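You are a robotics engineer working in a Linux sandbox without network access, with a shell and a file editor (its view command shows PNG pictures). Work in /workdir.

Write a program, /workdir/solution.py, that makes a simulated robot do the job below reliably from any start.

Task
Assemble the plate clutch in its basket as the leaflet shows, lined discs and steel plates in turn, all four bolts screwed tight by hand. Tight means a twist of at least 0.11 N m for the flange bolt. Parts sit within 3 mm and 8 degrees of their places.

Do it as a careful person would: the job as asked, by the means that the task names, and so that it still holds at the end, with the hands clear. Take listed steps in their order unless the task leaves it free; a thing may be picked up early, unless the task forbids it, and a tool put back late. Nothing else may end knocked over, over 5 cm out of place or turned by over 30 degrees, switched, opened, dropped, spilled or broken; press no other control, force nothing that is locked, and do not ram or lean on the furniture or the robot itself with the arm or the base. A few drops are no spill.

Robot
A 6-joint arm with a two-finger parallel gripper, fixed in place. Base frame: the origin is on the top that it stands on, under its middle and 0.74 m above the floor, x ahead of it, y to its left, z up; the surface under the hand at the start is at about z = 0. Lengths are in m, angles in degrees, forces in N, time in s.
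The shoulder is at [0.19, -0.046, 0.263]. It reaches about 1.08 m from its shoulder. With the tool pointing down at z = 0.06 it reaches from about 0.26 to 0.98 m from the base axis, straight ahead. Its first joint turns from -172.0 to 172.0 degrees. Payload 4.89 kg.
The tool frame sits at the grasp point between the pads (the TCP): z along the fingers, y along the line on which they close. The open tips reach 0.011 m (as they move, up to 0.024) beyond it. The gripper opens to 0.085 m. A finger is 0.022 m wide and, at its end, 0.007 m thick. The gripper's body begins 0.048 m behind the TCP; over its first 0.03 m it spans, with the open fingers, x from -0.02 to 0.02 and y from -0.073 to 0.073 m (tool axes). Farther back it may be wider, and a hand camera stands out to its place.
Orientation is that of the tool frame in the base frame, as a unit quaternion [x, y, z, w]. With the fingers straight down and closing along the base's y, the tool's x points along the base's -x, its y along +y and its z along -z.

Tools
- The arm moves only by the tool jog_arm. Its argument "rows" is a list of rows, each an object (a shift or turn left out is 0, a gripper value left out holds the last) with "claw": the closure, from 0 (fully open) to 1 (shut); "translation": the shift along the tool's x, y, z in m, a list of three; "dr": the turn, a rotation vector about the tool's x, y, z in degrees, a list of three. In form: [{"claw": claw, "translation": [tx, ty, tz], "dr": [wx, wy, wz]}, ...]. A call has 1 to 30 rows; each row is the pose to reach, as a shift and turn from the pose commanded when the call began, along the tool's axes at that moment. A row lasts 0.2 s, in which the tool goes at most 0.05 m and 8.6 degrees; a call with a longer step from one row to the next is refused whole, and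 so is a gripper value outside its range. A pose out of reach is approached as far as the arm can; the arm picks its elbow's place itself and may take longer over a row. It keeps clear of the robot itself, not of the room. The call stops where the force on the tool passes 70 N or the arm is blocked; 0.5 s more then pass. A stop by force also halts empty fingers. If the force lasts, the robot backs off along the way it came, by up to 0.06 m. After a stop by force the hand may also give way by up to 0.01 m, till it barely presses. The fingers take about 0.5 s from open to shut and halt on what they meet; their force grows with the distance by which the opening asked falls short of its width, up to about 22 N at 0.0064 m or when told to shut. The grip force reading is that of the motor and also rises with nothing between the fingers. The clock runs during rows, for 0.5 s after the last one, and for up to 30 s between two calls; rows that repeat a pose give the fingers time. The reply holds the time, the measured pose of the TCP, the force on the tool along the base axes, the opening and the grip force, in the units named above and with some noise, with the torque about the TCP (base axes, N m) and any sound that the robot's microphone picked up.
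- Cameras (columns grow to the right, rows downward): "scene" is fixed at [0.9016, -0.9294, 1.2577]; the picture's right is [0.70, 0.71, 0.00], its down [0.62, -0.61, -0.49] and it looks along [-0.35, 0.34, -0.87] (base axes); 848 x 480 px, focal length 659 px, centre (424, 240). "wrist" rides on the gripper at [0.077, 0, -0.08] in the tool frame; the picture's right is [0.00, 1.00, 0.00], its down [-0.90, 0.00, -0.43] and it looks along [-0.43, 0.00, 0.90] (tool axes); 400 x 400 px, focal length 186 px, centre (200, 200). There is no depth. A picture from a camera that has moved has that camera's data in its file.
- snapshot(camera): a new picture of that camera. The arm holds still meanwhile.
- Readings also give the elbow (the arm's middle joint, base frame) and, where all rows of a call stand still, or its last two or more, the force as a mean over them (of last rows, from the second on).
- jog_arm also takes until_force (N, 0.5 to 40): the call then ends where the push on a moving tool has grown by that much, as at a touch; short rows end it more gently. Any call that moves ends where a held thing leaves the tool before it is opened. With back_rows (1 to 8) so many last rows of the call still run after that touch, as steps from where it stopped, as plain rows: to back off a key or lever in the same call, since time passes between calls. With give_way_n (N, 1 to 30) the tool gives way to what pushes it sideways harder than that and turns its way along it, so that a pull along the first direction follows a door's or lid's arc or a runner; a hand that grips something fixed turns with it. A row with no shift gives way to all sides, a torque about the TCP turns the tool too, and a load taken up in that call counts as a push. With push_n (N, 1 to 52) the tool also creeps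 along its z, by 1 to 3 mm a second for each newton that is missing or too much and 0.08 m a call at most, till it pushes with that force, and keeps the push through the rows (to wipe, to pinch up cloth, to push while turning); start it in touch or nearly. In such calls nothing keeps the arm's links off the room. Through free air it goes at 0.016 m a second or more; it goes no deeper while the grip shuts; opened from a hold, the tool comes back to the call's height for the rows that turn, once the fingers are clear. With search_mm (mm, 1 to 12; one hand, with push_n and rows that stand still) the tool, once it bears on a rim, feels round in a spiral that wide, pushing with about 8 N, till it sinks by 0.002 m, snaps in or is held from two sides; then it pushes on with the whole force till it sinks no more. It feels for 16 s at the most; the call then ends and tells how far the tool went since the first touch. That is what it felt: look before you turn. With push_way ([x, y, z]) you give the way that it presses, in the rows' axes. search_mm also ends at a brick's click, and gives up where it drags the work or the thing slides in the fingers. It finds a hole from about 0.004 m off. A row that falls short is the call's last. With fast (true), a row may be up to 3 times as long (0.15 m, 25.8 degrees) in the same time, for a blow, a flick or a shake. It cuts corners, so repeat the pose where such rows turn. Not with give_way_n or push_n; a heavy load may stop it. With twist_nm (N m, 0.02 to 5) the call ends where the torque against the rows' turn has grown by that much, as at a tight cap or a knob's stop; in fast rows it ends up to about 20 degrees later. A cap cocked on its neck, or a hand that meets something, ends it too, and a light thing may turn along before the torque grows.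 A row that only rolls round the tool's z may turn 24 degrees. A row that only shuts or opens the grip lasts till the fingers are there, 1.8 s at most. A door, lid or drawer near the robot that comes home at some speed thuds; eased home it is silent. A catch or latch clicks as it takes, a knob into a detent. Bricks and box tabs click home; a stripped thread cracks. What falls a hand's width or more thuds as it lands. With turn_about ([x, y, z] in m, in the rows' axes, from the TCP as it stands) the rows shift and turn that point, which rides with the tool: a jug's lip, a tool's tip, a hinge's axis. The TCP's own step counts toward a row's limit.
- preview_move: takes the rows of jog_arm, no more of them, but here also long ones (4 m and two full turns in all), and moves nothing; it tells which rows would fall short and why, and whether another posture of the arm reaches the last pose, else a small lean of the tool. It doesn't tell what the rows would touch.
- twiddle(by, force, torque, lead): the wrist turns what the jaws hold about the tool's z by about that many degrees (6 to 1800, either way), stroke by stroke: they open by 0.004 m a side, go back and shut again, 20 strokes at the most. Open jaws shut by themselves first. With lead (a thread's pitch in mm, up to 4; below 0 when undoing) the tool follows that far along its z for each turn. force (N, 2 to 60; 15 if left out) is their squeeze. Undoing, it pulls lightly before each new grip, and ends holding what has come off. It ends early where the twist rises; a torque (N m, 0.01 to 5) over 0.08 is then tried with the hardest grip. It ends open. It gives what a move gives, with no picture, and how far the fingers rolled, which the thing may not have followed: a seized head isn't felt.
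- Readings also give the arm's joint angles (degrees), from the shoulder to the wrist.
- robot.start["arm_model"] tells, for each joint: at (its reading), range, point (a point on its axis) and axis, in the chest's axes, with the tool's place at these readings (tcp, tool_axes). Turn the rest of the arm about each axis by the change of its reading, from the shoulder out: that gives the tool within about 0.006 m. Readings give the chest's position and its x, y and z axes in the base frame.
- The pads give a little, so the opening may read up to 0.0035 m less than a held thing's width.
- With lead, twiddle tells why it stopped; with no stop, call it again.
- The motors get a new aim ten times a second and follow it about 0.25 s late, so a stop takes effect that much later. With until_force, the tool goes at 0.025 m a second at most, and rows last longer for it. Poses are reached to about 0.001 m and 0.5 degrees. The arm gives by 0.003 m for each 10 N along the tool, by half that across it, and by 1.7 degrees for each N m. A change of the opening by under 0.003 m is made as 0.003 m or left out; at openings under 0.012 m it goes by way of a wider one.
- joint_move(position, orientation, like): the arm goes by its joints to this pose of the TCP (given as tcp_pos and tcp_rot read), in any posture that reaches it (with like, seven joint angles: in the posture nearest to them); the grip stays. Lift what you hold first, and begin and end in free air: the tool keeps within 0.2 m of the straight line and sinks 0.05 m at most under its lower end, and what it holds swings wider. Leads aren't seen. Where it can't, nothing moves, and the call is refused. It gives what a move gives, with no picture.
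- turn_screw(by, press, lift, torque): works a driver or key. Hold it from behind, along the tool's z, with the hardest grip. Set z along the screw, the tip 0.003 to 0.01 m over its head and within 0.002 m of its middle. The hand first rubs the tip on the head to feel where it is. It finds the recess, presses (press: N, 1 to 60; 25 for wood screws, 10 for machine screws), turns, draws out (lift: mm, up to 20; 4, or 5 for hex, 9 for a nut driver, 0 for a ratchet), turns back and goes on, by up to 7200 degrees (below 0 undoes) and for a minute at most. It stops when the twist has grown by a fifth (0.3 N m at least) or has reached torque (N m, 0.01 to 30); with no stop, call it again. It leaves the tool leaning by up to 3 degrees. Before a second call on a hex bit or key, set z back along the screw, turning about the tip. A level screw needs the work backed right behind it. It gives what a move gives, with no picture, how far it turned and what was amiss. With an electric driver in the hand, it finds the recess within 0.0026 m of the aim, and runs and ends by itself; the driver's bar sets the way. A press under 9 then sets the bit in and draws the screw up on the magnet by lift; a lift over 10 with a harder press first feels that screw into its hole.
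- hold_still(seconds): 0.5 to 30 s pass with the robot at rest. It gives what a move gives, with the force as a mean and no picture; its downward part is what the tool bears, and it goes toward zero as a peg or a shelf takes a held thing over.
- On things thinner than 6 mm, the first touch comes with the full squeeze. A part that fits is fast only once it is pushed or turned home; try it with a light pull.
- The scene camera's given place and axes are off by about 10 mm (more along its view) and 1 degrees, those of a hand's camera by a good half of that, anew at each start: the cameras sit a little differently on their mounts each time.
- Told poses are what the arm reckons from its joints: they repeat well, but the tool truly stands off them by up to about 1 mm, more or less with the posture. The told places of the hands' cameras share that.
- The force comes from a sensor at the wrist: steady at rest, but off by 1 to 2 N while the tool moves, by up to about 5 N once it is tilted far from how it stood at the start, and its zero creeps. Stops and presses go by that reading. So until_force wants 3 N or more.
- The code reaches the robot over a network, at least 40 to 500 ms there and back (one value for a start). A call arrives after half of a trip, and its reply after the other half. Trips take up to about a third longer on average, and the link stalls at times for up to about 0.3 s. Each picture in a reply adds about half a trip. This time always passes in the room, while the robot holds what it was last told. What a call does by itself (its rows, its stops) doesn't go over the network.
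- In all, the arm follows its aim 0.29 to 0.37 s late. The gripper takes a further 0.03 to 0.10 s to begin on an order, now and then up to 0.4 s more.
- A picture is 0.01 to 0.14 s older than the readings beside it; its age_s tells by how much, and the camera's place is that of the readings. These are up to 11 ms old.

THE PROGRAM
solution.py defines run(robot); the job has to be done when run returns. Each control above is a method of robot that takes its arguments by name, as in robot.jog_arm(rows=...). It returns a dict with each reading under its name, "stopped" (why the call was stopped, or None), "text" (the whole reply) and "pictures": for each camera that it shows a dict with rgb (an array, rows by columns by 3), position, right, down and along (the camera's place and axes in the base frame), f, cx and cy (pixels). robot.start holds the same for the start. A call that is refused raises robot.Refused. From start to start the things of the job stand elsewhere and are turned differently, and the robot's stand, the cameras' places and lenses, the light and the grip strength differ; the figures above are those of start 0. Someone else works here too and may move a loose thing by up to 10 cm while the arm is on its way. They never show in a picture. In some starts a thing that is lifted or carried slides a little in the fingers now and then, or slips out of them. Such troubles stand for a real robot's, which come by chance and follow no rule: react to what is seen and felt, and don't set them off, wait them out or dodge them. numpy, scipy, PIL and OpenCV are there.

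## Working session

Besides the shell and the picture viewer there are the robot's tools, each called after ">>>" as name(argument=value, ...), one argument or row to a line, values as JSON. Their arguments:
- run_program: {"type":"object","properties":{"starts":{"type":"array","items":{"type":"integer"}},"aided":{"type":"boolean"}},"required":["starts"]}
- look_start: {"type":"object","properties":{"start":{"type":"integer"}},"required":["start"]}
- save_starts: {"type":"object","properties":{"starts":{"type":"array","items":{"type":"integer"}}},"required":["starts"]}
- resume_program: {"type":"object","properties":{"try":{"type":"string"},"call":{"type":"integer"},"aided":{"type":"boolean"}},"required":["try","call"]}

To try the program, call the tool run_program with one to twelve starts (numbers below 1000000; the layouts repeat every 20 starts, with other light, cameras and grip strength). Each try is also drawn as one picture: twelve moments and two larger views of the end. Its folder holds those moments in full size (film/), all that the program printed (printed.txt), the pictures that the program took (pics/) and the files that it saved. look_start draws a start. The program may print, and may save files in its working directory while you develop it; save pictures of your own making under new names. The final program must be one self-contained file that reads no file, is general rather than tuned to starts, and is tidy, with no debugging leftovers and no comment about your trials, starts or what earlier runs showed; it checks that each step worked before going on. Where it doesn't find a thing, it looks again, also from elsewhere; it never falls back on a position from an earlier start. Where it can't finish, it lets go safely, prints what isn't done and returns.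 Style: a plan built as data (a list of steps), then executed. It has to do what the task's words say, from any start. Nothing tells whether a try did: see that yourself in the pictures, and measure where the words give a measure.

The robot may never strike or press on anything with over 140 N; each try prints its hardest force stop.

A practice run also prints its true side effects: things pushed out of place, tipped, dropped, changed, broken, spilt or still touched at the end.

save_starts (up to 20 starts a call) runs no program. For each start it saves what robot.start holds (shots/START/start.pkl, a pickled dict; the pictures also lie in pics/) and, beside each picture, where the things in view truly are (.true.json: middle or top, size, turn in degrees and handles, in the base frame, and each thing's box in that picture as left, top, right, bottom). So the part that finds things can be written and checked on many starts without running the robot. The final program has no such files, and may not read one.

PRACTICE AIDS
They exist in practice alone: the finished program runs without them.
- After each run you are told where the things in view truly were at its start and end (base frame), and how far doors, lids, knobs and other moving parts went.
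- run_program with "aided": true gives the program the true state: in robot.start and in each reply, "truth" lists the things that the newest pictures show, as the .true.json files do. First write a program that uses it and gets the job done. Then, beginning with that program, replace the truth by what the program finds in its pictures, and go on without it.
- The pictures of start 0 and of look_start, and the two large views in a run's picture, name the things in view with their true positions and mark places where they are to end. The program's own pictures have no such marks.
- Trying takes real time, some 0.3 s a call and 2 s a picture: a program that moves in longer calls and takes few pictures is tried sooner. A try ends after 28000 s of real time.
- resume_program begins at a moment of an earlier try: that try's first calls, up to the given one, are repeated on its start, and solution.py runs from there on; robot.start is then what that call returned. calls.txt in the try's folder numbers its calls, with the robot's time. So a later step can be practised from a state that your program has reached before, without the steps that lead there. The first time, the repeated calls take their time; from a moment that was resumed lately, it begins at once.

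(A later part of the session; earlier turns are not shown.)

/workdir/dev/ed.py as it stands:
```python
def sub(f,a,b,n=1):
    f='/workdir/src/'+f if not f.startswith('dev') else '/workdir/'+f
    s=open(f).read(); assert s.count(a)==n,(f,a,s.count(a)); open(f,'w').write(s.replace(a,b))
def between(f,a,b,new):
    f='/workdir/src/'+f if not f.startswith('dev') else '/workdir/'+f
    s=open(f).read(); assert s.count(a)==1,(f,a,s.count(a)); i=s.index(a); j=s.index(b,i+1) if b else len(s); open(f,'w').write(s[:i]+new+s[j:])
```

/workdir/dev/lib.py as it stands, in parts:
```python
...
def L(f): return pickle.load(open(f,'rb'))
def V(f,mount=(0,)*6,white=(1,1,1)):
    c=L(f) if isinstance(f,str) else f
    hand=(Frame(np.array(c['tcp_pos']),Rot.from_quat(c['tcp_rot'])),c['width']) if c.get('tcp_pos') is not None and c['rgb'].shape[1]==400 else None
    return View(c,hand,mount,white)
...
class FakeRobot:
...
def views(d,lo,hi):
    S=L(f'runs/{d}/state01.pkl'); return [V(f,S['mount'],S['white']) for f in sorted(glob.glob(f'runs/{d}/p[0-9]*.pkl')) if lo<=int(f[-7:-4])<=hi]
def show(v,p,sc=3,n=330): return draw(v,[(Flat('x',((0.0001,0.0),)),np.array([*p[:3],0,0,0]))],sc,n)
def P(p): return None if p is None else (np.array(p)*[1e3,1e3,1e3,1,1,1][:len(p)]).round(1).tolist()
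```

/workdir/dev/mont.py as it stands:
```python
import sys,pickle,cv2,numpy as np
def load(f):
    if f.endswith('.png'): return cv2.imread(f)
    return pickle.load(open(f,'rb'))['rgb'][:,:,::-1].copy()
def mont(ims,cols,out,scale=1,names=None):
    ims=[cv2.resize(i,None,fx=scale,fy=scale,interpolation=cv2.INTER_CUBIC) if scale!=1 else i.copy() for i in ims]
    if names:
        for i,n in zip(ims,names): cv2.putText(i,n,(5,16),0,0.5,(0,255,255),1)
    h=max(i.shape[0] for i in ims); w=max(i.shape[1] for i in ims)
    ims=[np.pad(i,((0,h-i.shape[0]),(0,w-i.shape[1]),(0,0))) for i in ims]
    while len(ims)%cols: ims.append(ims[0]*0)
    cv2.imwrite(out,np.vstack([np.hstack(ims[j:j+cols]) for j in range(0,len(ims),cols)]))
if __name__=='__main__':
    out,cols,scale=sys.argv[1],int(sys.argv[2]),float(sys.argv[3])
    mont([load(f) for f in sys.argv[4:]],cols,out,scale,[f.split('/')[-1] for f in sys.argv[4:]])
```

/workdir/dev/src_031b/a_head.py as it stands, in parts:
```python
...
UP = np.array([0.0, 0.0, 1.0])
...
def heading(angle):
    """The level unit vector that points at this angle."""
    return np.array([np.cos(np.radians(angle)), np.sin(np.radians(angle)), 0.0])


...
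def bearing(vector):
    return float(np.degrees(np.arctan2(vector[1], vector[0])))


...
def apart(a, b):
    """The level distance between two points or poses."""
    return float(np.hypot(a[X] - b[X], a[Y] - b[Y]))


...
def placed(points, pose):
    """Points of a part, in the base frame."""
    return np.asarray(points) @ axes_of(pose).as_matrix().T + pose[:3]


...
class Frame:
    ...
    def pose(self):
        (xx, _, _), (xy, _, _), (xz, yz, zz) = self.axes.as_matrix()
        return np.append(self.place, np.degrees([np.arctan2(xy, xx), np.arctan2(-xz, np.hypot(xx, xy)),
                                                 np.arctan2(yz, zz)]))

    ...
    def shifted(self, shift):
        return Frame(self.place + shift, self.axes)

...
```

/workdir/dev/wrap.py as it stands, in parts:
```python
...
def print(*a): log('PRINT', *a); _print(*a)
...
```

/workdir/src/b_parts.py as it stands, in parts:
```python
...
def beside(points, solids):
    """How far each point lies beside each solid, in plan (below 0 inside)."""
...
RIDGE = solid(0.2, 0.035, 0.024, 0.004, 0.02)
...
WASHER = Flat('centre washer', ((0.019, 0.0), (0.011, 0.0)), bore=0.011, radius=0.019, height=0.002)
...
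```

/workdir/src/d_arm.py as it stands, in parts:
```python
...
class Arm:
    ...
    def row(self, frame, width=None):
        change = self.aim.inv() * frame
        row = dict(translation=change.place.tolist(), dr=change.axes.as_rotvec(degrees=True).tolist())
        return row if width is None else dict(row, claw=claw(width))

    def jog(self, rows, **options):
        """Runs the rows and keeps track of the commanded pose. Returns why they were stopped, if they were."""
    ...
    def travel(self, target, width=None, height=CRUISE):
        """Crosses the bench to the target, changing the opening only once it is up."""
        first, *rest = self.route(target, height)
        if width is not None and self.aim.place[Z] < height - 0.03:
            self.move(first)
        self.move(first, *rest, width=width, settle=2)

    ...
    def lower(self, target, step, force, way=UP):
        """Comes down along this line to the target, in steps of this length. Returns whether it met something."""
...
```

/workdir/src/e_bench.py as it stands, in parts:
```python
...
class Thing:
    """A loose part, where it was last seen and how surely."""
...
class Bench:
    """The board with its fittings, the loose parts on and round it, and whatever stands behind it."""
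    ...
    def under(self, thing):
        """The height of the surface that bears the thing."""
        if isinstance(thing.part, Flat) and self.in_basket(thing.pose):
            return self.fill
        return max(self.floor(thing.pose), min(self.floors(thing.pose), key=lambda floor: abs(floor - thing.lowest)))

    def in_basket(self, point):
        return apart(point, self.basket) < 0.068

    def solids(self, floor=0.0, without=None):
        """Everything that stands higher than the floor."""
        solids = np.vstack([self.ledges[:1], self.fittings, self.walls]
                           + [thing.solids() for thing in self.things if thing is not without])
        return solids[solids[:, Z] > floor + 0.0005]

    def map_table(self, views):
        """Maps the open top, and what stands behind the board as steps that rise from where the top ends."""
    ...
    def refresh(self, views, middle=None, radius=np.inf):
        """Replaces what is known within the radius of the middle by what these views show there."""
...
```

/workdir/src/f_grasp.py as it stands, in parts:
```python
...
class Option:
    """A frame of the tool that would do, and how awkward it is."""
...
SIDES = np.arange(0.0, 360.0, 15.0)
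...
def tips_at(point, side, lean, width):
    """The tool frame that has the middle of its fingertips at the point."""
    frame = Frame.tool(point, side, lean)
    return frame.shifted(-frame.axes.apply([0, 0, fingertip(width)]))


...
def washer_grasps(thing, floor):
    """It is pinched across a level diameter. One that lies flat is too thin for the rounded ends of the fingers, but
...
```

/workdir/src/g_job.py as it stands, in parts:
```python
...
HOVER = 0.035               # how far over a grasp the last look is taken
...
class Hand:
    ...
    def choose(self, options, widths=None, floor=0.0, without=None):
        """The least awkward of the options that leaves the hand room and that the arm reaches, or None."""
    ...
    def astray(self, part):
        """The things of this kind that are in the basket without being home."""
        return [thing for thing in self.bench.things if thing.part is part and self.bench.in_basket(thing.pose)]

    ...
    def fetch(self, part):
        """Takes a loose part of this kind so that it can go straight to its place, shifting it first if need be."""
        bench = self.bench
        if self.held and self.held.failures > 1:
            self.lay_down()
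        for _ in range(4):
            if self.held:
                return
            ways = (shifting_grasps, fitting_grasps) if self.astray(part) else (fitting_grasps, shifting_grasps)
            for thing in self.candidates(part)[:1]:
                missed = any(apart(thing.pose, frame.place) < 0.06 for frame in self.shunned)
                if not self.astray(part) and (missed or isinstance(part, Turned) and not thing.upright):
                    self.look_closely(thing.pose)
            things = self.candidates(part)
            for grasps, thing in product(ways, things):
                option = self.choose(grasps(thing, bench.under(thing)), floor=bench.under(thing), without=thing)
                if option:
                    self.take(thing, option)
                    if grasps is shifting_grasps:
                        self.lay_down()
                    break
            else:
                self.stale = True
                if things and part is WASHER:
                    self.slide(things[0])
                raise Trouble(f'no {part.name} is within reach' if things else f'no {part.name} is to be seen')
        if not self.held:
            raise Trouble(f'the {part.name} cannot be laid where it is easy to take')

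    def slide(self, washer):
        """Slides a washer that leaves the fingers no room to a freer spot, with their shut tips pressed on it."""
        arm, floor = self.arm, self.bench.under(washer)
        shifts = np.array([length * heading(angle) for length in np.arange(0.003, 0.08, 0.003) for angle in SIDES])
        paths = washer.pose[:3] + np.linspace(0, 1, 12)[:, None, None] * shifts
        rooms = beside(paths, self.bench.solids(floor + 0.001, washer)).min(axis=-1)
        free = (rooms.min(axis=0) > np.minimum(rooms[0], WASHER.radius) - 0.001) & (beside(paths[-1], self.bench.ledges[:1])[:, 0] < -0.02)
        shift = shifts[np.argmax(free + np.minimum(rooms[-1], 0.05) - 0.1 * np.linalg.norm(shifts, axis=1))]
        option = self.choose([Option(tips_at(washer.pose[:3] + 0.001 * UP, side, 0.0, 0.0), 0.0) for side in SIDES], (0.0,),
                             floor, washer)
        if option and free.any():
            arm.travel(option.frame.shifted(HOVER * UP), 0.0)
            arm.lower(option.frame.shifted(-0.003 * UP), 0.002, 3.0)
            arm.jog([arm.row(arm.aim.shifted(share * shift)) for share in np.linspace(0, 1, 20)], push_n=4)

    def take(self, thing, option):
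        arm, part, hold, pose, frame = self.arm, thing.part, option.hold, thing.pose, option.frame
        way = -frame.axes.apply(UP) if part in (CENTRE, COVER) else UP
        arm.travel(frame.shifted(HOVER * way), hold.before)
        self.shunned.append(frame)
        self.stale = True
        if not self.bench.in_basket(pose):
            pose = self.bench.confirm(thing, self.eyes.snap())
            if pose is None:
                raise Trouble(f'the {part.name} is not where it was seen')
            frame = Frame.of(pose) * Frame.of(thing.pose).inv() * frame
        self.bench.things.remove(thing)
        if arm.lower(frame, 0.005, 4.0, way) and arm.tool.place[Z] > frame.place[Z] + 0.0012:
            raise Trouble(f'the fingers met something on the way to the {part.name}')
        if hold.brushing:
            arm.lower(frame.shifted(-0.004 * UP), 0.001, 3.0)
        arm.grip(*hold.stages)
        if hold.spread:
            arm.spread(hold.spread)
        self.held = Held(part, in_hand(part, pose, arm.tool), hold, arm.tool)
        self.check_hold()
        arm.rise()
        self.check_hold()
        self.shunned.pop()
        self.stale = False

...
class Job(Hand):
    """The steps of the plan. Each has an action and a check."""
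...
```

```bash
cd /workdir; for s in 141 147 149 145; do echo == $s; awk '/^# take|^# slide/{p=1} /^# insert |^PRINT|^# check/{print; p=0; next} /^# astray|^# DROP|^# lay/{print; next} p&&/push_|g[1-9]|stopped|# take|# slide/{print}' runs/043_start$s/log.txt | sed 's/stopped in row [0-9]*: the force on the tool changed.*/TOUCH/; s/  */ /g' | cut -c1-150 | sed -n '6,34p'; done
```

```text
== 141
# DROP centre washer off 40
PRINT centre washer: dropped on purpose
# check False [([0.337, -0.415, 0.046], 0)] []
# astray [(array([ 336.2, -415. , 46.5, 0. , 0. , 0. ]), 0.77, 'err [-0.8 0. 0.5] yaw -90.0 tilt 0')] [([0.337, -0.415, 0.046], 0)]
# slide [ 336.2 -415. 46.5 0. 0. 0. ]
49 t102 10 [ 336.2 -415.9 106.8] s-0 l0 j108 F [0.7, 0.3, 0.0] Tz 0.0 w0.0 g18
50 t103 1 [ 336.1 -414.7 106.7] s-0 l1 j108 F [-0.7, -0.1, -0.5] Tz 0.0 w0.0 g18
51 t108 20 until=3.0 [ 336.3 -415.1 71.1] s-0 l0 j108 F [-0.4, 0.5, 0.5] Tz 0.02 w0.0 g13 TOUCH
52 t113 20 push_=4 [ 333.2 -414.9 71.4] s-0 l0 j108 F [1.1, 0.6, 3.0] Tz -0.01 w0.0 g13
PRINT centre washer: no centre washer is within reach
# check False [([0.335, -0.415, 0.046], 0)] []
# astray [(array([ 333.6, -415. , 46.5, 0. , 0. , 0. ]), 0.75, 'err [-1.4 0. 0.5] yaw -90.0 tilt 0')] [([0.335, -0.415, 0.046], 0)]
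# slide [ 333.6 -415. 46.5 0. 0. 0. ]
80 t177 9 [ 334.3 -414.8 106.3] s-0 l0 j108 F [0.5, -0.6, 0.1] Tz -0.03 w0.0 g18
81 t178 1 [ 333.2 -414.7 106.2] s-0 l0 j108 F [0.3, -0.1, -0.4] Tz -0.02 w0.0 g19
82 t183 19 until=3.0 [ 333.2 -415.4 71.4] s-0 l0 j108 F [-0.3, -0.1, 0.8] Tz -0.01 w0.0 g13 TOUCH
83 t188 20 push_=4 [ 332.3 -411.6 71.2] s-0 l0 j108 F [-0.2, -0.1, 3.2] Tz 0.01 w0.0 g13
PRINT centre washer: no centre washer is within reach
# check False [([0.334, -0.412, 0.046], 0)] []
# astray [(array([ 332.9, -412.6, 46.5, 0. , 0. , 0. ]), 0.73, 'err [-1.1 -0.6 0.5] yaw -90.0 tilt 0')] [([0.334, -0.412, 0.046], 0)]
# slide [ 332.9 -412.6 46.5 0. 0. 0. ]
111 t251 9 [ 333.1 -412.7 106.2] s-0 l0 j108 F [0.0, 0.5, 0.1] Tz -0.01 w0.0 g18
112 t256 19 until=3.0 [ 332.4 -413. 71.4] s0 l0 j108 F [-0.6, 0.0, 0.7] Tz 0.0 w0.0 g13 TOUCH
113 t261 20 push_=4 [ 332.5 -415.8 71.1] s0 l0 j108 F [-0.4, 2.2, 5.2] Tz -0.01 w0.0 g13
PRINT centre washer: no centre washer is within reach
PRINT CRASH ution.py", line 1974, in new
== 147
# DROP centre washer off 32
PRINT centre washer: dropped on purpose
# check False [([0.325, -0.438, 0.047], 2)] []
# astray [(array([ 324.3, -436.9, 46.5, 0. , 0. , 0. ]), 0.87, 'err [-0.7 1.1 -0.5] yaw -90.0 tilt 2')] [([0.325, -0.438, 0.047], 2)]
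# take centre washer [ 324.3 -436.9 46.5 0. 0. 0. ] awk 0.0 side -140 tilt 45 room 3.8
52 t95 4 until=3.0 [ 329.7 -432.7 68.1] s-140 l45 j-96 F [-4.6, -1.4, -1.0] Tz 0.34 w44.8 g0 TOUCH
53 t96 2 [ 329.7 -432.6 68.5] s-140 l45 j-96 F [-5.5, -1.1, -0.2] Tz 0.34 w40.9 g1
54 t98 2 [ 329.8 -432.6 68.5] s-140 l45 j-95 F [-4.5, -1.5, -0.8] Tz 0.28 w37.6 g2
55 t99 2 [ 329.2 -432.8 68.4] s-140 l45 j-96 F [-5.4, -1.5, 0.7] Tz 0.29 w37.6 g20
56 t100 4 [ 328.8 -432.4 165.1] s-140 l45 j-96 F [-4.5, -2.0, -2.9] Tz 0.24 w37.6 g21
# insert centre washer [ -11.1 0. 19.9 -130. 33.1 -146.9]
PRINT centre washer: the part slipped out of the fingers
# check False [([0.364, -0.441, 0.047], 2)] []
# astray [(array([ 363.2, -439.3, 46.5, 0. , 0. , 0. ]), 0.85, 'err [-0.8 1.7 -0.5] yaw -52.0 tilt 2')] [([0.364, -0.441, 0.047], 2)]
# slide [ 363.2 -439.3 46.5 0. 0. 0. ]
86 t163 10 [ 363.3 -439.1 107.1] s15 l0 j95 F [0.4, -0.1, 0.7] Tz 0.03 w0.0 g26
87 t168 20 until=3.0 [ 362.8 -440.2 71.4] s15 l0 j95 F [0.6, -0.3, 0.7] Tz 0.01 w0.0 g27 TOUCH
88 t173 20 push_=4 [ 366. -445. 70.6] s15 l0 j95 F [-0.3, 1.4, 3.3] Tz -0.01 w0.0 g23
PRINT centre washer: no centre washer is within reach
# check False [([0.367, -0.446, 0.046], 0)] []
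# astray [(array([ 366. , -444.5, 46.5, -0. , 0. , 0. ]), 0.87, 'err [-1. 1.5 0.5] yaw -51.0 tilt 0')] [([0.367, -0.446, 0.046], 0)]
# slide [ 366. -444.5 46.5 -0. 0. 0. ]
116 t228 10 [ 365.6 -445.1 106.4] s-0 l0 j110 F [0.1, 0.3, 0.3] Tz 0.02 w0.0 g18
117 t229 1 [ 366.3 -444.5 106.6] s-0 l0 j110 F [0.2, 0.4, 0.4] Tz 0.01 w0.0 g18
118 t233 19 until=3.0 [ 366.1 -444.4 70.7] s-0 l0 j110 F [0.1, -0.2, 0.7] Tz 0.03 w0.0 g23 TOUCH
119 t238 20 push_=4 [ 368.3 -443.5 70.4] s-0 l0 j111 F [0.3, 0.4, 3.4] Tz -0.01 w0.0 g23
PRINT centre washer: no centre washer is within reach
# check False [([0.368, -0.445, 0.046], 0)] []
# astray [(array([ 367.7, -444.1, 46.5, 0. , 0. , 0. ]), 0.81, 'err [-0.3 0.9 0.5] yaw -51.0 tilt 0')] [([0.368, -0.445, 0.046], 0)]
== 149
# DROP centre washer off 1
PRINT centre washer: dropped on purpose
# check False [([0.297, -0.413, 0.063], 32)] []
# astray [(array([ 296.3, -412.9, 61.3, -0. , 0.1, -28.9]), 0.68, 'err [-0.7 0.1 -1.7] yaw -90.0 tilt 32')] [([0.297, -0.413, 0.063], 32)]
# take centre washer [ 296.3 -412.9 61.3 -0. 0.1 -28.9] awk 1.2 side -90 tilt 12 room 10.0
53 t106 2 [ 296.9 -408.3 76.9] s-90 l12 j-165 F [3.0, 1.8, 0.9] Tz 0.03 w37.6 g31
54 t107 4 [ 296.3 -408. 165.1] s-90 l12 j-165 F [-0.4, 0.2, 0.3] Tz -0.01 w37.6 g32
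# insert centre washer [ 1.3 0. 16.2 -90. -0.2 163. ]
# DROP centre washer off 104
PRINT centre washer: dropped on purpose
# check False [] []
# astray [] []
# slide [ 392.4 -371.6 13. -0.3 0. 0. ]
100 t196 15 [ 391.2 -371.4 74.2] s-0 l0 j116 F [0.1, -0.3, 0.5] Tz 0.01 w0.0 g26
101 t197 1 [ 392.2 -371.6 73.9] s0 l0 j116 F [-0.6, -0.3, 0.1] Tz 0.01 w0.0 g26
102 t202 20 until=3.0 [ 392.5 -372. 37.8] s0 l0 j116 F [0.1, -0.2, 1.2] Tz 0.02 w0.0 g23 TOUCH
103 t207 20 push_=4 [ 397. -375.5 37.8] s0 l0 j116 F [-1.3, 0.4, 4.1] Tz 0.02 w0.0 g22
PRINT centre washer: no centre washer is within reach
# check False [] []
# take centre washer [ 393. -372.2 20. -0.3 6. 2.8] awk 4.0 side 140 tilt 36 room 4.8
PRINT centre washer: the fingers do not hold the centre washer
# check False [] []
# slide [ 395.3 -373.7 13. -0.3 0. 0. ]
159 t303 8 [ 395.8 -373.3 73.1] s-0 l0 j116 F [-0.4, -0.5, 0.7] Tz 0.0 w0.0 g26
160 t304 1 [ 395.2 -374.1 73.2] s0 l0 j116 F [-0.5, -0.2, 0.7] Tz 0.01 w0.0 g26
161 t309 19 until=3.0 [ 395.1 -374.2 37.7] s0 l0 j116 F [-0.2, 0.0, 0.7] Tz 0.01 w0.0 g22 TOUCH
162 t314 20 push_=4 [ 396.1 -377.2 37.8] s-0 l0 j116 F [-0.9, 0.3, 5.2] Tz 0.01 w0.0 g22
PRINT centre washer: no centre washer is within reach
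# check False [] []
== 145
# DROP centre washer off 14
PRINT centre washer: dropped on purpose
# check False [([0.355, -0.422, 0.061], 54)] []
# astray [(array([ 354.2, -422.3, 59.3, 0. , 43.6, 34. ]), 0.72, 'err [-0.8 -0.3 -1.7] yaw -74.0 tilt 54')] [([0.355, -0.422, 0.061], 54)]
# take centre washer [ 354.2 -422.3 59.3 0. 43.6 34. ] awk 2.3 side -45 tilt 24 room 3.9
52 t102 2 [ 360.7 -429. 73.5] s-45 l24 j161 F [1.7, -0.7, 0.5] Tz 0.02 w37.4 g18
53 t104 4 [ 360.2 -428.6 165.3] s-45 l24 j161 F [1.3, -1.2, -0.1] Tz -0.02 w37.4 g18
# insert centre washer [ -2.7 0. 16.8 -34.1 -24.8 -165. ]
# DROP centre washer off 135
PRINT centre washer: dropped on purpose
# check False [] []
# astray [] []
# slide [ 458.2 -446. 13. -0. 0. 0. ]
98 t190 16 [ 460.1 -446.2 74.5] s60 l0 j59 F [-0.5, -0.5, 0.0] Tz 0.01 w0.0 g19
99 t191 1 [ 457.8 -446.2 74.6] s60 l0 j59 F [-0.2, -1.2, -0.1] Tz 0.0 w0.0 g19
100 t196 20 until=3.0 [ 458.1 -446.3 40.7] s60 l0 j59 F [-0.4, -0.6, 0.9] Tz 0.01 w0.0 g19 TOUCH
101 t201 20 push_=4 [ 458.1 -410.6 38. ] s60 l0 j60 F [0.0, -1.8, 2.8] Tz 0.0 w0.0 g14
PRINT centre washer: no centre washer is within reach
# check False [] []
# take centre washer [ 462. -430.8 21. -0. 0. 0. ] awk 0.0 side -30 tilt 0 room 3.9
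PRINT centre washer: the fingers do not hold the centre washer
# check False [] []
# take centre washer [ 457.2 -427.3 13. -0. 0. 0. ] awk 0.0 side 130 tilt 45 room 4.1
161 t302 5 until=3.0 [ 461.3 -432.1 35. ] s130 l45 j-6 F [2.6, -1.1, 0.9] Tz 0.11 w45.4 g0 TOUCH
163 t306 2 [ 461.7 -432.7 35.7] s130 l45 j-6 F [2.3, -1.3, 3.4] Tz 0.12 w37.4 g22
164 t307 2 [ 461.8 -432.7 35.7] s130 l45 j-6 F [2.5, -1.2, 3.8] Tz 0.13 w37.4 g23
165 t309 6 [ 461.4 -432.1 165.2] s130 l45 j-6 F [3.4, -1.4, -0.2] Tz 0.13 w37.4 g22
# insert centre washer [-11. 0. 21.1 120.3 26.8 142.2]
# check True [([0.347, -0.415, 0.047], 0)] []
```

```bash
cd /workdir; sed -n '/^def fit_slanted/,/^def plainer/p' src/c_see.py; sed -n '/^def pattern_scores/,/^def /p' src/c_see.py; sed -n '/^def scan/,/^def /p' src/c_see.py; grep -n -B2 -A12 'left the tool' runs/043_start145/log.txt | grep -v SNAP | cut -c1-150 | tail -14; python3 - <<'E'
exec(open('dev/lib.py').read())
ims=[]
for run,name in (('043_start155','splined centre'),('040_start147','splined centre'),('043_start143','centre washer')):
    vs=[f for f in sorted(glob.glob(f'runs/{run}/p[0-9]*.pkl'))][-30:]
    best=None
    for f in vs:
        c=L(f); t=[t for t in c['truth'] or [] if t['name']==name]
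        if t:
            d=apart(t[0]['centre'],c['position'])
            if best is None or d<best[0]: best=(d,f,t[0])
    print(best); ims.append(show(V(best[1]),best[2]['centre'],3,480))
cv2.imwrite('/tmp/a.png',np.hstack(ims))
E
```

```text
def fit_slanted(part, pose, views, span, heights):
    """The best pose of a flat part round the given one, at any slant: its circles are fitted first, then its turn."""
    def merit(guess):
        return score(part, guess, views)[0]

    def refined(guess):
        frame = Frame.of(fit(part.outline, guess, views, (X, Y, Z, PITCH, ROLL), (4.0, 3.0, 1.5)))
        turns = [(frame * Frame.of([0, 0, 0, turn, 0, 0])).pose for turn in part.turns(part.period / 2, 1.5)]
        return fit(part, max(turns, key=merit), views, (X, Y, Z, PITCH, ROLL) + part.turning, (2.0, 1.5))

    slants = np.linspace(-1, 1, 5) * (36.0 if part is WASHER else 20.0)
    rough = [scan(part.outline, np.array([*pose[:3], 0, *slant]), views, span, 0.002, heights=heights)
             for slant in product(slants, slants)]
    return max((refined(guess) for guess, _ in sorted(rough, key=lambda found: -found[1])[:3]), key=merit)


def plainer(part, level, tilted, views):
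def pattern_scores(pattern, views, points):
    """How well the views that look down on each of these points show the pattern there."""
    total, count = np.zeros(len(points)), np.zeros(len(points))
    for view in views:
        near = np.flatnonzero(np.linalg.norm(points[:, :2] - view.position[:2], axis=1) < 0.7 * view.position[Z])
        if len(near):
            under = np.array([*view.position[:2], 0, 0, 0, 0])
            good, seen = view.agreement(pattern, under, points[near] - under[:3])
            total[near] += (good * seen).sum(axis=1)
            count[near] += seen.sum(axis=1)
    return total / np.maximum(count, 0.8 * len(pattern.edges))


def misfit(marks, views, pose):
def scan(part, pose, views, span, step, yaws=(0.0,), heights=(0.0,)):
    """The best pose on a grid round the given one, and its score."""
    ticks = np.arange(-span, span + step / 2, step)
    shifts = box(ticks, ticks, heights)
    best = (-np.inf, pose)
    for yaw in yaws:
        turned = pose + [0, 0, 0, yaw, 0, 0]
        scores = score(part, turned, views, shifts)
        if scores.max() > best[0]:
            best = (scores.max(), turned + [*shifts[scores.argmax()], 0, 0, 0])
    return best[1], float(best[0])


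def fit_slanted(part, pose, views, span, heights):
227-181 t343 2 [ 517.1 -484.5   44.1] s0 l0 j121 F [-0.2, -0.2, 0.4] Tz 0.0 w30.2 g0
228-182 t344 2 [ 517.  -484.5   44.2] s0 l0 j121 F [-0.6, -0.2, 0.0] Tz -0.02 w27.7 g23
229:183 t346 5 [ 517.  -484.4  144.4] s0 l0 j121 F [-0.5, -0.8, 0.0] Tz -0.01 w0.0 g18 stopped in row 5: the held thing left the tool; the commanded p
230-PRINT splined centre: the part slipped out of the fingers
231-184 t347 1 [ 516.8 -484.5  164.5] s0 l0 j121 F [-0.2, -0.7, -0.2] Tz 0.0 w0.0 g19
232-185 t350 10 [ 269.7 -415.   125.7] s0 l0 j100 F [-0.4, -1.1, 0.4] Tz 0.01 w49.7 g0
234-# check False [] []
235-# survey 2
236-187 t352 1 [ 269.6 -414.5  164.5] s0 l0 j100 F [-0.2, -0.7, -0.5] Tz 0.0 w49.7 g0
237-188 t354 9 [ 299.9 -714.2  188.7] s-0 l0 j98 F [-0.1, -0.5, 0.0] Tz 0.01 w85.3 g0
239-190 t357 7 [ 300.6 -515.   190.9] s0 l0 j101 F [-0.3, -0.9, -0.2] Tz 0.0 w85.3 g0
241-192 t360 7 [ 299.7 -314.9  190.2] s-0 l0 j108 F [0.1, -0.8, -0.2] Tz 0.01 w85.3 g0
(0.03608268282708474, 'runs/043_start155/p212.pkl', {'name': 'splined centre', 'centre': [0.454, -0.335, 0.067], 'size': [0.12, 0.12, 0.04], 'yaw': 93.0, 'tilt': 42, 'foot_top_z': [0.002, 0.132]})
(0.038378770173104836, 'runs/040_start147/p370.pkl', {'name': 'splined centre', 'centre': [0.473, -0.452, 0.047], 'size': [0.12, 0.12, 0.04], 'yaw': 88.0, 'tilt': 15, 'foot_top_z': [0.008, 0.086]})
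(0.041537693725097406, 'runs/043_start143/p190.pkl', {'name': 'centre washer', 'centre': [0.359, -0.423, 0.081], 'size': [0.038, 0.038, 0.002], 'yaw': 30.0, 'tilt': 0, 'foot_top_z': [0.08, 0.082]})
```

View /tmp/a.png

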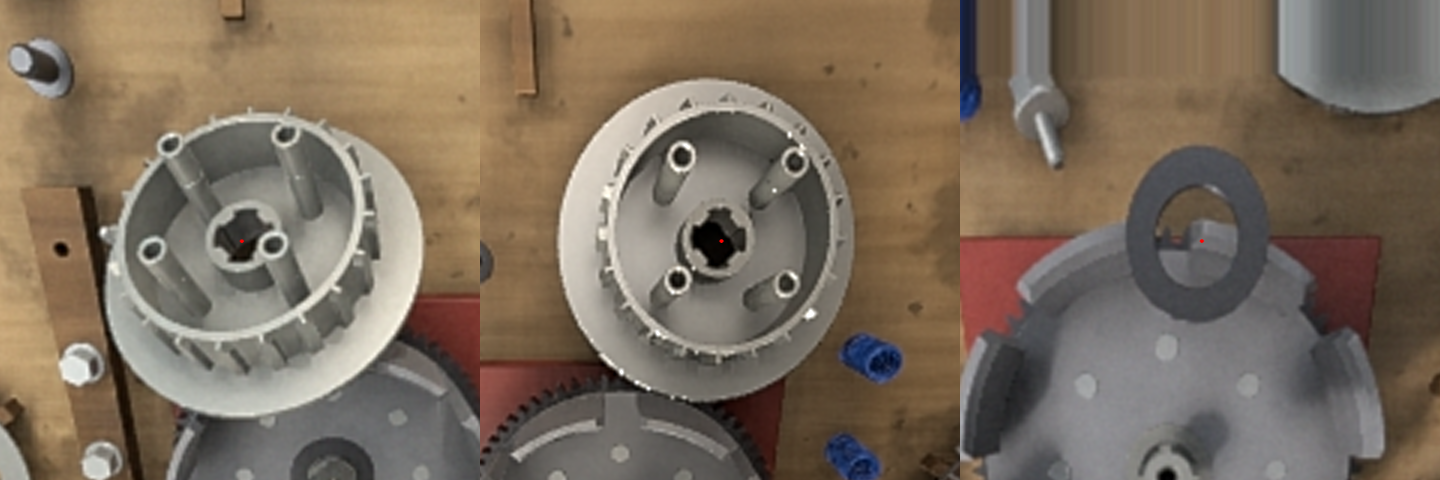

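```bash
cd /workdir; python3 - <<'E'
exec(open('dev/ed.py').read())
between('g_job.py','    def slide(self, washer):','    def take(self, thing, option):','''    def way_out(self, washer, floor):
        """The points of a free path round the basket's axis to a spot where the washer can be taken, or None."""
        bench, shares = self.bench, np.linspace(0, 1, 25)
        radius, angle = apart(washer.pose, bench.basket), bearing(washer.pose - bench.basket)
        outs = [0.033 - radius] if bench.in_basket(washer.pose) else np.arange(-0.06, 0.061, 0.015)
        paths = [np.array([bench.basket[:3] + (radius + share * out) * heading(angle + share * np.degrees(along / radius))
                           for share in shares]) for out, along in product(outs, np.arange(-0.105, 0.106, 0.015))]
        solids = bench.solids(floor + 0.001, washer)
        for path in sorted(paths, key=lambda path: apart(path[0], path[-1])):
            rooms, there = beside(path, solids).min(axis=1), Thing(WASHER, np.array([*path[-1, :2], floor + 0.001, 0, 0, 0]))
            if (rooms.min() > min(rooms[0], WASHER.radius) - 0.003 and rooms[-1] > WASHER.radius + 0.002
                    and apart(path[0], path[-1]) > 0.005 and bench.floor(there.pose) <= floor
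                    and self.choose(washer_grasps(there, floor), (0.052, 0.038), floor, washer)):
                return path
        return None

    def slide(self, washer):
        """Slides a washer that leaves the fingers no room to a freer spot, with their shut tips pressed on it."""
        arm, floor = self.arm, self.bench.under(washer)
        path = self.way_out(washer, floor)
        option = self.choose([Option(tips_at(washer.pose[:3] + 0.001 * UP, side, 0.0, 0.0), 0.0) for side in SIDES],
                             (0.0,), floor, washer)
        if option and path is not None:
            arm.travel(option.frame.shifted(HOVER * UP), 0.0)
            arm.lower(option.frame.shifted(-0.003 * UP), 0.002, 3.0)
            arm.jog([arm.row(arm.aim.shifted(shift)) for shift in path - path[0]], push_n=4)

''')
sub('g_job.py',"""                if not self.astray(part) and (missed or isinstance(part, Turned) and not thing.upright):
""","""                if not self.astray(part) and (missed or bench.has_fallen(thing)):
""")
sub('e_bench.py','''    def solids(self, floor=0.0, without=None):''','''    def has_fallen(self, thing):
        """Whether a small part lies on its side, or the washer anywhere but on its ridge."""
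        if thing.part is WASHER:
            return apart(thing.pose, placed(RIDGE[:3], self.basket)) > 0.01
        return isinstance(thing.part, Turned) and not thing.upright

    def solids(self, floor=0.0, without=None):''')
E
cat > dev/t19.py <<'E'
exec(open('dev/lib.py').read())
import time
for run,p in (('043_start141',[336.2,-415,46.5]),('043_start147',[363.2,-439.3,46.5]),('043_start149',[392.4,-371.6,13]),('043_start145',[458.2,-446,13]),('040_start141',[406,-460,13]),('040_start155',[459,-404,13])):
    S=L(f'runs/{run}/state01.pkl'); j=Job(FakeRobot(S['basket'])); b=j.bench=Bench(S['basket']); vs=views(run,10,30)[-9:-1]
    vs=[v for v in views(run,10,30) if v.position[Z]>0.26 and v.position[Z]<0.28]
    b.map_table(vs); b.refresh(vs); b.things=[t for t in b.things if t.part is not WASHER]
    w=Thing(WASHER,np.array([*p,0,0,0])/1000); b.things.append(w); t0=time.time()
    path=j.way_out(w,b.under(w)); print(run,len(vs),len(b.things),p,None if path is None else P(path[-1]),'%.0fs'%(time.time()-t0))
E
python3 dev/t19.py
```

```text
043_start141 8 19 [336.2, -415, 46.5] [327.1, -402.9, 0.0] 1s
043_start147 8 19 [363.2, -439.3, 46.5] [349.4, -446.8, 0.0] 1s
043_start149 8 19 [392.4, -371.6, 13] None 0s
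043_start145 8 19 [458.2, -446, 13] [443.8, -441.9, 0.0] 0s
040_start141 8 19 [406, -460, 13] [392.1, -454.3, 0.0] 0s
040_start155 8 20 [459, -404, 13] [448.5, -386.4, 0.0] 1s
```

```bash
cd /workdir; python3 - <<'E'
exec(open('dev/ed.py').read())
between('g_job.py','    def way_out(self, washer, floor):','    def slide(self, washer):','''    def way_out(self, washer, floor):
        """A path round the basket's axis to a spot where the washer can be taken, or None. Fallen parts may yield."""
        bench, shares = self.bench, np.linspace(0, 1, 25)
        radius, angle = apart(washer.pose, bench.basket), bearing(washer.pose - bench.basket)
        outs = [0.033 - radius] if bench.in_basket(washer.pose) else np.arange(-0.06, 0.061, 0.015)
        paths = [bench.basket[:3] + [(radius + share * out) * heading(angle + share * turn) for share in shares]
                 for out, turn in product(outs, np.degrees(np.arange(-0.105, 0.106, 0.015) / radius))]
        firm = bench.solids(floor + 0.001, washer, *filter(bench.has_fallen, bench.things))
        for path in sorted(paths, key=lambda path: apart(path[0], path[-1])):
            there = Thing(WASHER, np.array([*path[-1, :2], floor + WASHER.height / 2, 0, 0, 0]))
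            rooms = beside(path, firm).min(axis=1)
            if (apart(path[0], path[-1]) > 0.005 and rooms.min() > min(rooms[0], WASHER.radius) - 0.003
                    and beside(path[-1], bench.solids(floor + 0.001, washer)).min() > WASHER.radius + 0.002
                    and self.choose(washer_grasps(there, floor), (0.052, 0.038), floor, washer)):
                return path
        return None

''')
sub('e_bench.py','''    def solids(self, floor=0.0, without=None):
        """Everything that stands higher than the floor."""''','''    def solids(self, floor, *without):
        """Everything that stands higher than the floor, but for these things."""''')
sub('e_bench.py','for thing in self.things if thing is not without])','for thing in self.things if thing not in without])')
E
python3 dev/t19.py; cat src/c_see.py; cat src/*.py | awk 'length>120' | wc -l; cat src/*.py | awk 'length>125' | wc -l
```

```text
043_start141 8 19 [336.2, -415, 46.5] [327.1, -402.9, 0.0] 1s
043_start147 8 19 [363.2, -439.3, 46.5] [349.4, -446.8, 0.0] 1s
043_start149 8 19 [392.4, -371.6, 13] None 2s
043_start145 8 19 [458.2, -446, 13] [443.8, -441.9, 0.0] 1s
040_start141 8 19 [406, -460, 13] [392.1, -454.3, 0.0] 0s
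040_start155 8 20 [459, -404, 13] [448.5, -386.4, 0.0] 1s
# ---------------------------------------------------------------- pictures

def sample(image, pixels):
    """The image's values at these pixels (an array of any shape that ends in column, row)."""
    grid = np.asarray(pixels, np.float32).reshape(-1, pixels.shape[-2], 2)
    values = cv2.remap(image, grid, None, cv2.INTER_LINEAR, borderMode=cv2.BORDER_CONSTANT)
    return values.reshape(pixels.shape[:-1] + image.shape[2:])


def disc(radius):
    return cv2.getStructuringElement(cv2.MORPH_ELLIPSE, (2 * round(radius) + 1,) * 2)


def slopes(image):
    return (cv2.Scharr(image, cv2.CV_32F, 1, 0, scale=1 / 32), cv2.Scharr(image, cv2.CV_32F, 0, 1, scale=1 / 32))


def edge_field(image, faint):
    """Per pixel: cosine and sine of twice the direction across the edge there, fading out on faint edges."""
    du, dv = slopes(image)
    uu, vv, uv = (du * du).sum(-1), (dv * dv).sum(-1), (du * dv).sum(-1)
    return np.dstack([uu - vv, 2 * uv]) / (uu + vv + faint ** 2)[..., None]


class View:
    """A picture and its camera. `mount` corrects the camera's told place and turn, `white` its colour cast."""

    def __init__(self, picture, hand=None, mount=(0.0,) * 6, white=(1.0, 1.0, 1.0)):
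        self.picture, self.hand = picture, hand
        self.rgb = np.asarray(picture['rgb'], np.float32) / np.asarray(white, np.float32)
        self.remount(mount)

    def remount(self, mount):
        told = Rot.from_matrix(np.column_stack([self.picture[key] for key in ('right', 'down', 'along')]))
        self.position = np.asarray(self.picture['position']) + told.apply(np.array(mount[:3]))
        self.axes = (told * Rot.from_rotvec(np.array(mount[3:]))).as_matrix()

    def project(self, points):
        seen = (points - self.position) @ self.axes
        centre = np.array([self.picture['cx'], self.picture['cy']]) - 0.5
        return seen[..., :2] / np.maximum(seen[..., 2:], 0.005) * self.picture['f'] + centre

    def ground(self, pixels, z):
        """The points at height z that these pixels show."""
        flat = (np.asarray(pixels, float) + 0.5 - [self.picture['cx'], self.picture['cy']]) / self.picture['f']
        rays = np.concatenate([flat, np.ones_like(flat[..., :1])], axis=-1) @ self.axes.T
        return self.position + rays * (z - self.position[Z]) / rays[..., 2:]

    def trace(self, edges, pose):
        """The pixels of a part's edge points and the unit normals there."""
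        pixels = self.project(placed(edges[:, :3], pose))
        way = self.project(placed(edges[:, :3] + 1e-4 * edges[:, 3:], pose)) - pixels
        return pixels, way[:, ::-1] * [1, -1] / (np.linalg.norm(way, axis=1, keepdims=True) + 1e-12)

    @cached_property
    def clear(self):
        """1 where the picture shows the room, 0 on the gripper and the border."""
        mask = np.pad(np.ones(np.subtract(self.rgb.shape[:2], 6), np.float32), 3)
        if self.hand is not None:
            tool, width = self.hand
            for hull in gripper_hulls(width):
                corners = np.rint(self.project(tool.apply(hull))).astype(np.int32)
                cv2.fillConvexPoly(mask, cv2.convexHull(corners), 0.0)
        return cv2.erode(mask, np.ones((3, 3), np.uint8))

    @cached_property
    def tones(self):
        """Brightness and two colour differences on a logarithmic scale, so that shade matters little."""
        red, green, blue = np.moveaxis(np.log(cv2.GaussianBlur(self.rgb, (0, 0), 0.6) + 20), -1, 0)
        return np.dstack([(red + green + blue) / 3, red - blue, green - (red + blue) / 2])

    @cached_property
    def tone_slopes(self):
        return slopes(self.tones)

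    @cached_property
    def edges(self):
        return edge_field(self.tones, 0.02)

    @cached_property
    def colours(self):
        """How surely each pixel is grey metal, zinc (a trace greener than the clutch), blue, green, or bare ground."""
        red, green, blue = np.moveaxis(cv2.GaussianBlur(self.rgb, (0, 0), 0.6), -1, 0)
        total = red + green + blue + 30
        warm, leafy = (red - blue) / total, (green - (red + blue) / 2) / total
        tint = np.hypot(np.where(warm > 0, warm, 0.6 * warm), 1.8 * leafy)
        paint = cv2.morphologyEx(np.clip((-warm - 0.04 - np.maximum(leafy, 0)) / 0.15, 0, 1), cv2.MORPH_CLOSE, disc(2))
        wood = np.minimum((warm - 0.05) / 0.05, (0.06 - abs(leafy)) / 0.02)
        table = np.clip((leafy - 0.02) / 0.03, 0, 1) * (green > red)
        metal = np.clip((0.115 - tint) / 0.08, 0, 1) * (1 - cv2.dilate(paint, disc(3)))
        zinc = np.clip((cv2.GaussianBlur(self.tones[..., 2], (0, 0), 1.3) - 0.003) / 0.011, 0, 1)
        return dict(grey=metal, zinc=zinc * cv2.erode(metal, disc(1)), blue=paint, green=table,
                    bare=np.clip(np.maximum(wood, table), 0, 1))

    @cached_property
    def bulk(self):
        """1 on and next to whatever is too big to be a small part."""
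        size = 0.0135 * self.picture['f'] / self.position[Z]
        filled = ((self.colours['bare'] < 0.5) & (self.colours['blue'] < 0.3)).astype(np.uint8)
        return cv2.dilate(cv2.morphologyEx(filled, cv2.MORPH_OPEN, disc(size)), disc(2))

    def shows(self, point):
        return bool(sample(self.clear, self.project(np.reshape(point[:3], (1, 3))))[0] > 0.99)

    def brightness(self, edges, pose):
        return sample(self.tones[..., 0], self.project(placed(edges[:, :3], pose)))

    def agreement(self, part, pose, shifts):
        """For each shift of the pose: how well each edge point is borne out, and whether it is in sight."""
        normals = self.trace(part.edges, pose)[1]
        pixels = self.project(placed(part.edges[:, :3], pose) + shifts[:, None])
        double = np.column_stack([normals[:, 0] ** 2 - normals[:, 1] ** 2, 2 * normals[:, 0] * normals[:, 1]])
        return (sample(self.edges, pixels) * double).sum(-1), sample(self.clear, pixels) > 0.99

    def match(self, part, pose, reach):
        """The edge points in sight, with the nearby strong edge of the picture, its normal and a weight."""
        pixels, normals = self.trace(part.edges, pose)
        steps = np.arange(-reach, reach + 0.01, 0.125)
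        probes = pixels[:, None] + steps[:, None] * normals[:, None]
        du, dv = (sample(slope, probes) for slope in self.tone_slopes)
        strength = np.linalg.norm(du * normals[:, None, :1] + dv * normals[:, None, 1:], axis=-1)
        strength = cv2.GaussianBlur(strength, (17, 1), 3.0)
        peaks = (strength[:, 1:-1] >= strength[:, :-2]) & (strength[:, 1:-1] > strength[:, 2:])
        best = 1 + np.argmax(peaks * strength[:, 1:-1] * np.exp(-(steps[1:-1] / reach) ** 2), axis=1)
        rows = np.arange(len(pixels))
        keep = peaks.any(axis=1) & (sample(self.clear, probes).min(axis=1) > 0.99)
        weights = strength[rows, best] / np.hypot(strength[rows, best], 0.04)
        return part.edges[keep, :3], probes[rows, best][keep], normals[keep], weights[keep]


def score(part, pose, views, shifts=np.zeros((1, 3))):
    """How well the views bear a flat part out (about 0 not at all, 1 fully), for each shift of the pose."""
    results = [view.agreement(part, pose, shifts) for view in views]
    total = sum((good * seen).sum(axis=1) for good, seen in results)
    return total / np.maximum(sum(seen.sum(axis=1) for _, seen in results), 0.5 * len(part.edges))


def pattern_scores(pattern, views, points):
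    """How well the views that look down on each of these points show the pattern there."""
    total, count = np.zeros(len(points)), np.zeros(len(points))
    for view in views:
        near = np.flatnonzero(np.linalg.norm(points[:, :2] - view.position[:2], axis=1) < 0.7 * view.position[Z])
        if len(near):
            under = np.array([*view.position[:2], 0, 0, 0, 0])
            good, seen = view.agreement(pattern, under, points[near] - under[:3])
            total[near] += (good * seen).sum(axis=1)
            count[near] += seen.sum(axis=1)
    return total / np.maximum(count, 0.8 * len(pattern.edges))


def misfit(marks, views, pose):
    """Weighted distances in pixels between a part's edge points and the edges that they were matched with."""
    return np.concatenate([((view.project(placed(points, pose)) - pixels) * normals).sum(axis=1) * weights
                           for view, (points, pixels, normals, weights) in zip(views, marks)])


def fit(part, pose, views, free, reaches=(3.0, 2.0, 1.5)):
    """Refines the entries `free` of the pose until the part's edges lie on those in the views."""
    pose, free = np.array(pose, float), list(free)
    units = np.array([0.001, 0.001, 0.001, 1.0, 1.0, 1.0])[free]
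    for reach in reaches:
        marks = [view.match(part, pose, reach) for view in views]

        def moved(change):
            result = pose.copy()
            result[free] += change * units
            return result

        pose = moved(least_squares(lambda change: np.append(misfit(marks, views, moved(change)), 0.1 * change),
                                   np.zeros(len(free)), loss='cauchy', f_scale=reach / 4, ftol=1e-4, max_nfev=12).x)
    return pose


def scan(part, pose, views, span, step, yaws=(0.0,), heights=(0.0,)):
    """The best pose on a grid round the given one, and its score."""
    ticks = np.arange(-span, span + step / 2, step)
    shifts = box(ticks, ticks, heights)
    best = (-np.inf, pose)
    for yaw in yaws:
        turned = pose + [0, 0, 0, yaw, 0, 0]
        scores = score(part, turned, views, shifts)
        if scores.max() > best[0]:
            best = (scores.max(), turned + [*shifts[scores.argmax()], 0, 0, 0])
    return best[1], float(best[0])


def fit_slanted(part, pose, views, span, heights):
    """The best pose of a flat part round the given one, at any slant: its circles are fitted first, then its turn."""
    def merit(guess):
        return score(part, guess, views)[0]

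    def refined(guess):
        frame = Frame.of(fit(part.outline, guess, views, (X, Y, Z, PITCH, ROLL), (4.0, 3.0, 1.5)))
        turns = [(frame * Frame.of([0, 0, 0, turn, 0, 0])).pose for turn in part.turns(part.period / 2, 1.5)]
        return fit(part, max(turns, key=merit), views, (X, Y, Z, PITCH, ROLL) + part.turning, (2.0, 1.5))

    slants = np.linspace(-1, 1, 5) * (36.0 if part is WASHER else 20.0)
    rough = [scan(part.outline, np.array([*pose[:3], 0, *slant]), views, span, 0.002, heights=heights)
             for slant in product(slants, slants)]
    return max((refined(guess) for guess, _ in sorted(rough, key=lambda found: -found[1])[:3]), key=merit)


def plainer(part, level, tilted, views):
    """The level pose, unless the tilted one explains the views clearly better."""
    return tilted if score(part, tilted, views) > score(part, level, views) + 0.04 else level


class Patch:
    """The pixels of one view round a small part, to be compared with its silhouette."""

    def __init__(self, view, point, colour, hidden):
        self.view = view
        self.scale = view.picture['f'] / ((point[:3] - view.position) @ view.axes[:, 2])
        spread = view.project(point[:3] + box(*[(-0.021, 0.021)] * 3))
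        (left, top), (right, bottom) = np.clip([spread.min(axis=0), spread.max(axis=0)], 0, 399).astype(int)
        stride = max(1, round(0.0011 * self.scale))
        rows, columns = (grid.ravel() for grid in np.mgrid[top:bottom + 1:stride, left:right + 1:stride])
        self.pixels = np.column_stack([columns, rows]).astype(np.float32)
        self.colour = view.colours[colour][rows, columns]
        self.known = (view.clear * (1 - hidden))[rows, columns]
        self.tone, self.bare = view.tones[rows, columns, 0], view.colours['bare'][rows, columns]

    def shade(self):
        """How much lighter the coloured pixels are than the bare ones, on a logarithmic scale."""
        inner, outer = self.colour * self.known > 0.7, self.bare * self.known > 0.7
        return np.median(self.tone[inner]) - np.median(self.tone[outer]) if inner.any() and outer.any() else 0.0

    def outside(self, part, pose, floor):
        """How many pixels each pixel lies outside the silhouette of what stands over the floor."""
        rims = placed(part.rims, pose)
        rims[..., Z] = np.maximum(rims[..., Z], floor)
        corners = self.view.project(rims).astype(np.float32)
        angles = np.radians(bearing(corners[-1, -1] - corners[0, 15]) + np.arange(0, 360, 22.5))
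        ways = np.array([np.cos(angles), np.sin(angles)], np.float32)
        along = ways.T @ self.pixels.T
        return np.min([(along - limit[:, None]).max(axis=0) for limit in (corners @ ways).max(axis=1)], axis=0)

    def misfit(self, part, pose, floor):
        drawn = 0.5 - 0.5 * np.tanh(self.outside(part, pose, floor) / 1.2)
        return (drawn - self.colour) * self.known

    def in_sight(self, part, pose, floor):
        """The share of the silhouette that nothing hides."""
        inside = self.outside(part, pose, floor) < 0
        return float(self.known @ inside / (inside.sum() + 1))

    def overlap(self, part, pose, floor):
        """What the silhouette and the colour near it have in common, and what they cover together."""
        outside = self.outside(part, pose, floor)
        drawn, near = 0.5 - 0.5 * np.tanh(outside / 1.2), outside < 0.004 * self.scale
        return np.array([np.minimum(drawn, self.colour) @ self.known,
                         np.maximum(drawn, self.colour * near) @ self.known + 0.25 * drawn @ (1 - self.known)])


def likeness(part, pose, patches, floor):
    """How well the patches bear a small part out (0 not at all, about 0.9 fully)."""
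    common, together = sum(patch.overlap(part, pose, floor) for patch in patches)
    return float(common / (together + 5.0))


def fit_silhouette(part, pose, patches, floor, free):
    """Refines the entries `free` of a small part's pose. Returns the pose and what is left unexplained."""
    free, units = list(free), np.array([0.001, 0.001, 0.001, 4.0, 4.0, 4.0])
    stiffness = np.array([0.05, 0.05, 1.5, 0.05, 4.0, 0.05])

    def moved(change):
        result = np.array(pose, float)
        result[free] += change * units[free]
        return result

    def residual(change):
        return np.concatenate([patch.misfit(part, moved(change), floor) for patch in patches] + [change * stiffness[free]])

    def slope(change):
        here = residual(change)
        return np.column_stack([(residual(change + 0.2 * way) - here) / 0.2 for way in np.eye(len(free))])

    result = least_squares(residual, np.zeros(len(free)), slope, ftol=2e-3, max_nfev=10, x_scale=3.0)
    return moved(result.x), float(result.cost)


def calibrate(views, basket):
    """The hand camera's mount and the basket's pose, from views of the empty basket from several sides."""
    marks = []
    for view in views:
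        pose = scan(BASKET, basket, [view], 0.021, 0.0015, heights=np.arange(-0.015, 0.016, 0.003))[0]
        pose = scan(BASKET, pose, [view], 0.002, 0.0005, np.arange(-6, 6.1, 1.0), (-0.0015, 0, 0.0015))[0]
        marks.append(view.match(BASKET, fit(BASKET, pose, [view], (X, Y, Z, YAW)), 1.5))

    def apply(change):
        for view in views:
            view.remount(0.001 * change[3:] * [1, 1, 1, 5, 5, 5])
        return basket + [0.001 * change[0], 0.001 * change[1], 0, change[2], 0, 0]

    change = np.zeros(9)
    for spread in (2.0, 0.5, 0.3):
        change = least_squares(lambda c: np.append(misfit(marks, views, apply(c)), 0.05 * c), change,
                               loss='cauchy', f_scale=spread, ftol=1e-5).x
        pose = apply(change)
        marks = [view.match(BASKET, pose, 1.5) for view in views]
    return 0.001 * change[3:] * [1, 1, 1, 5, 5, 5], pose


def find_board(view):
    """The basket's rough pose, its yaw being the board's, and a score: a red plate on a wooden oblong on green."""
    step = 0.008
    xs, ys = np.arange(-0.8, 1.6, step), np.arange(-1.6, 1.6, step)
    pixels = view.project(box(xs, ys, (BOARD_TOP,)).reshape(len(xs), len(ys), 3))
    red, green, blue = np.moveaxis(sample(cv2.GaussianBlur(view.rgb, (0, 0), 1.0), pixels), -1, 0)
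    scale = sample(view.clear, pixels) / (red + green + 10)
    wood = np.clip((red - green) * scale / 0.1, -1, 1)
    paint = np.clip(((red - 2 * green + blue) * scale - 0.08) / 0.1, 0, 1)
    ticks = np.arange(-70, 71) * step
    grid = box(ticks, ticks, (0,)).reshape(len(ticks), -1, 3)
    radius = np.linalg.norm(grid, axis=-1)
    rim, middle = (radius > 0.06) & (radius < 0.09), radius < 0.035
    plate = cv2.filter2D(paint, -1, rim / rim.sum() - middle / middle.sum())
    best = (-np.inf, None)
    for yaw in np.arange(0.0, 360.0, 2.0):
        outside = beside(grid @ Rot.from_euler('z', yaw, degrees=True).as_matrix(), [BOARD])[..., 0]
        inner, border = (outside < 0) & (outside > -0.03), (outside > 0) & (outside < 0.03)
        scores = np.sqrt(np.maximum(cv2.filter2D(wood, -1, inner / inner.sum() - border / border.sum()), 0)
                         * np.maximum(plate, 0))
        i, j = np.unravel_index(scores.argmax(), scores.shape)
        if scores[i, j] > best[0]:
            best = (float(scores[i, j]), np.array([xs[i], ys[j], 0.0, wrap(yaw), 0.0, 0.0]))
    return best[1], best[0]


16
4
```

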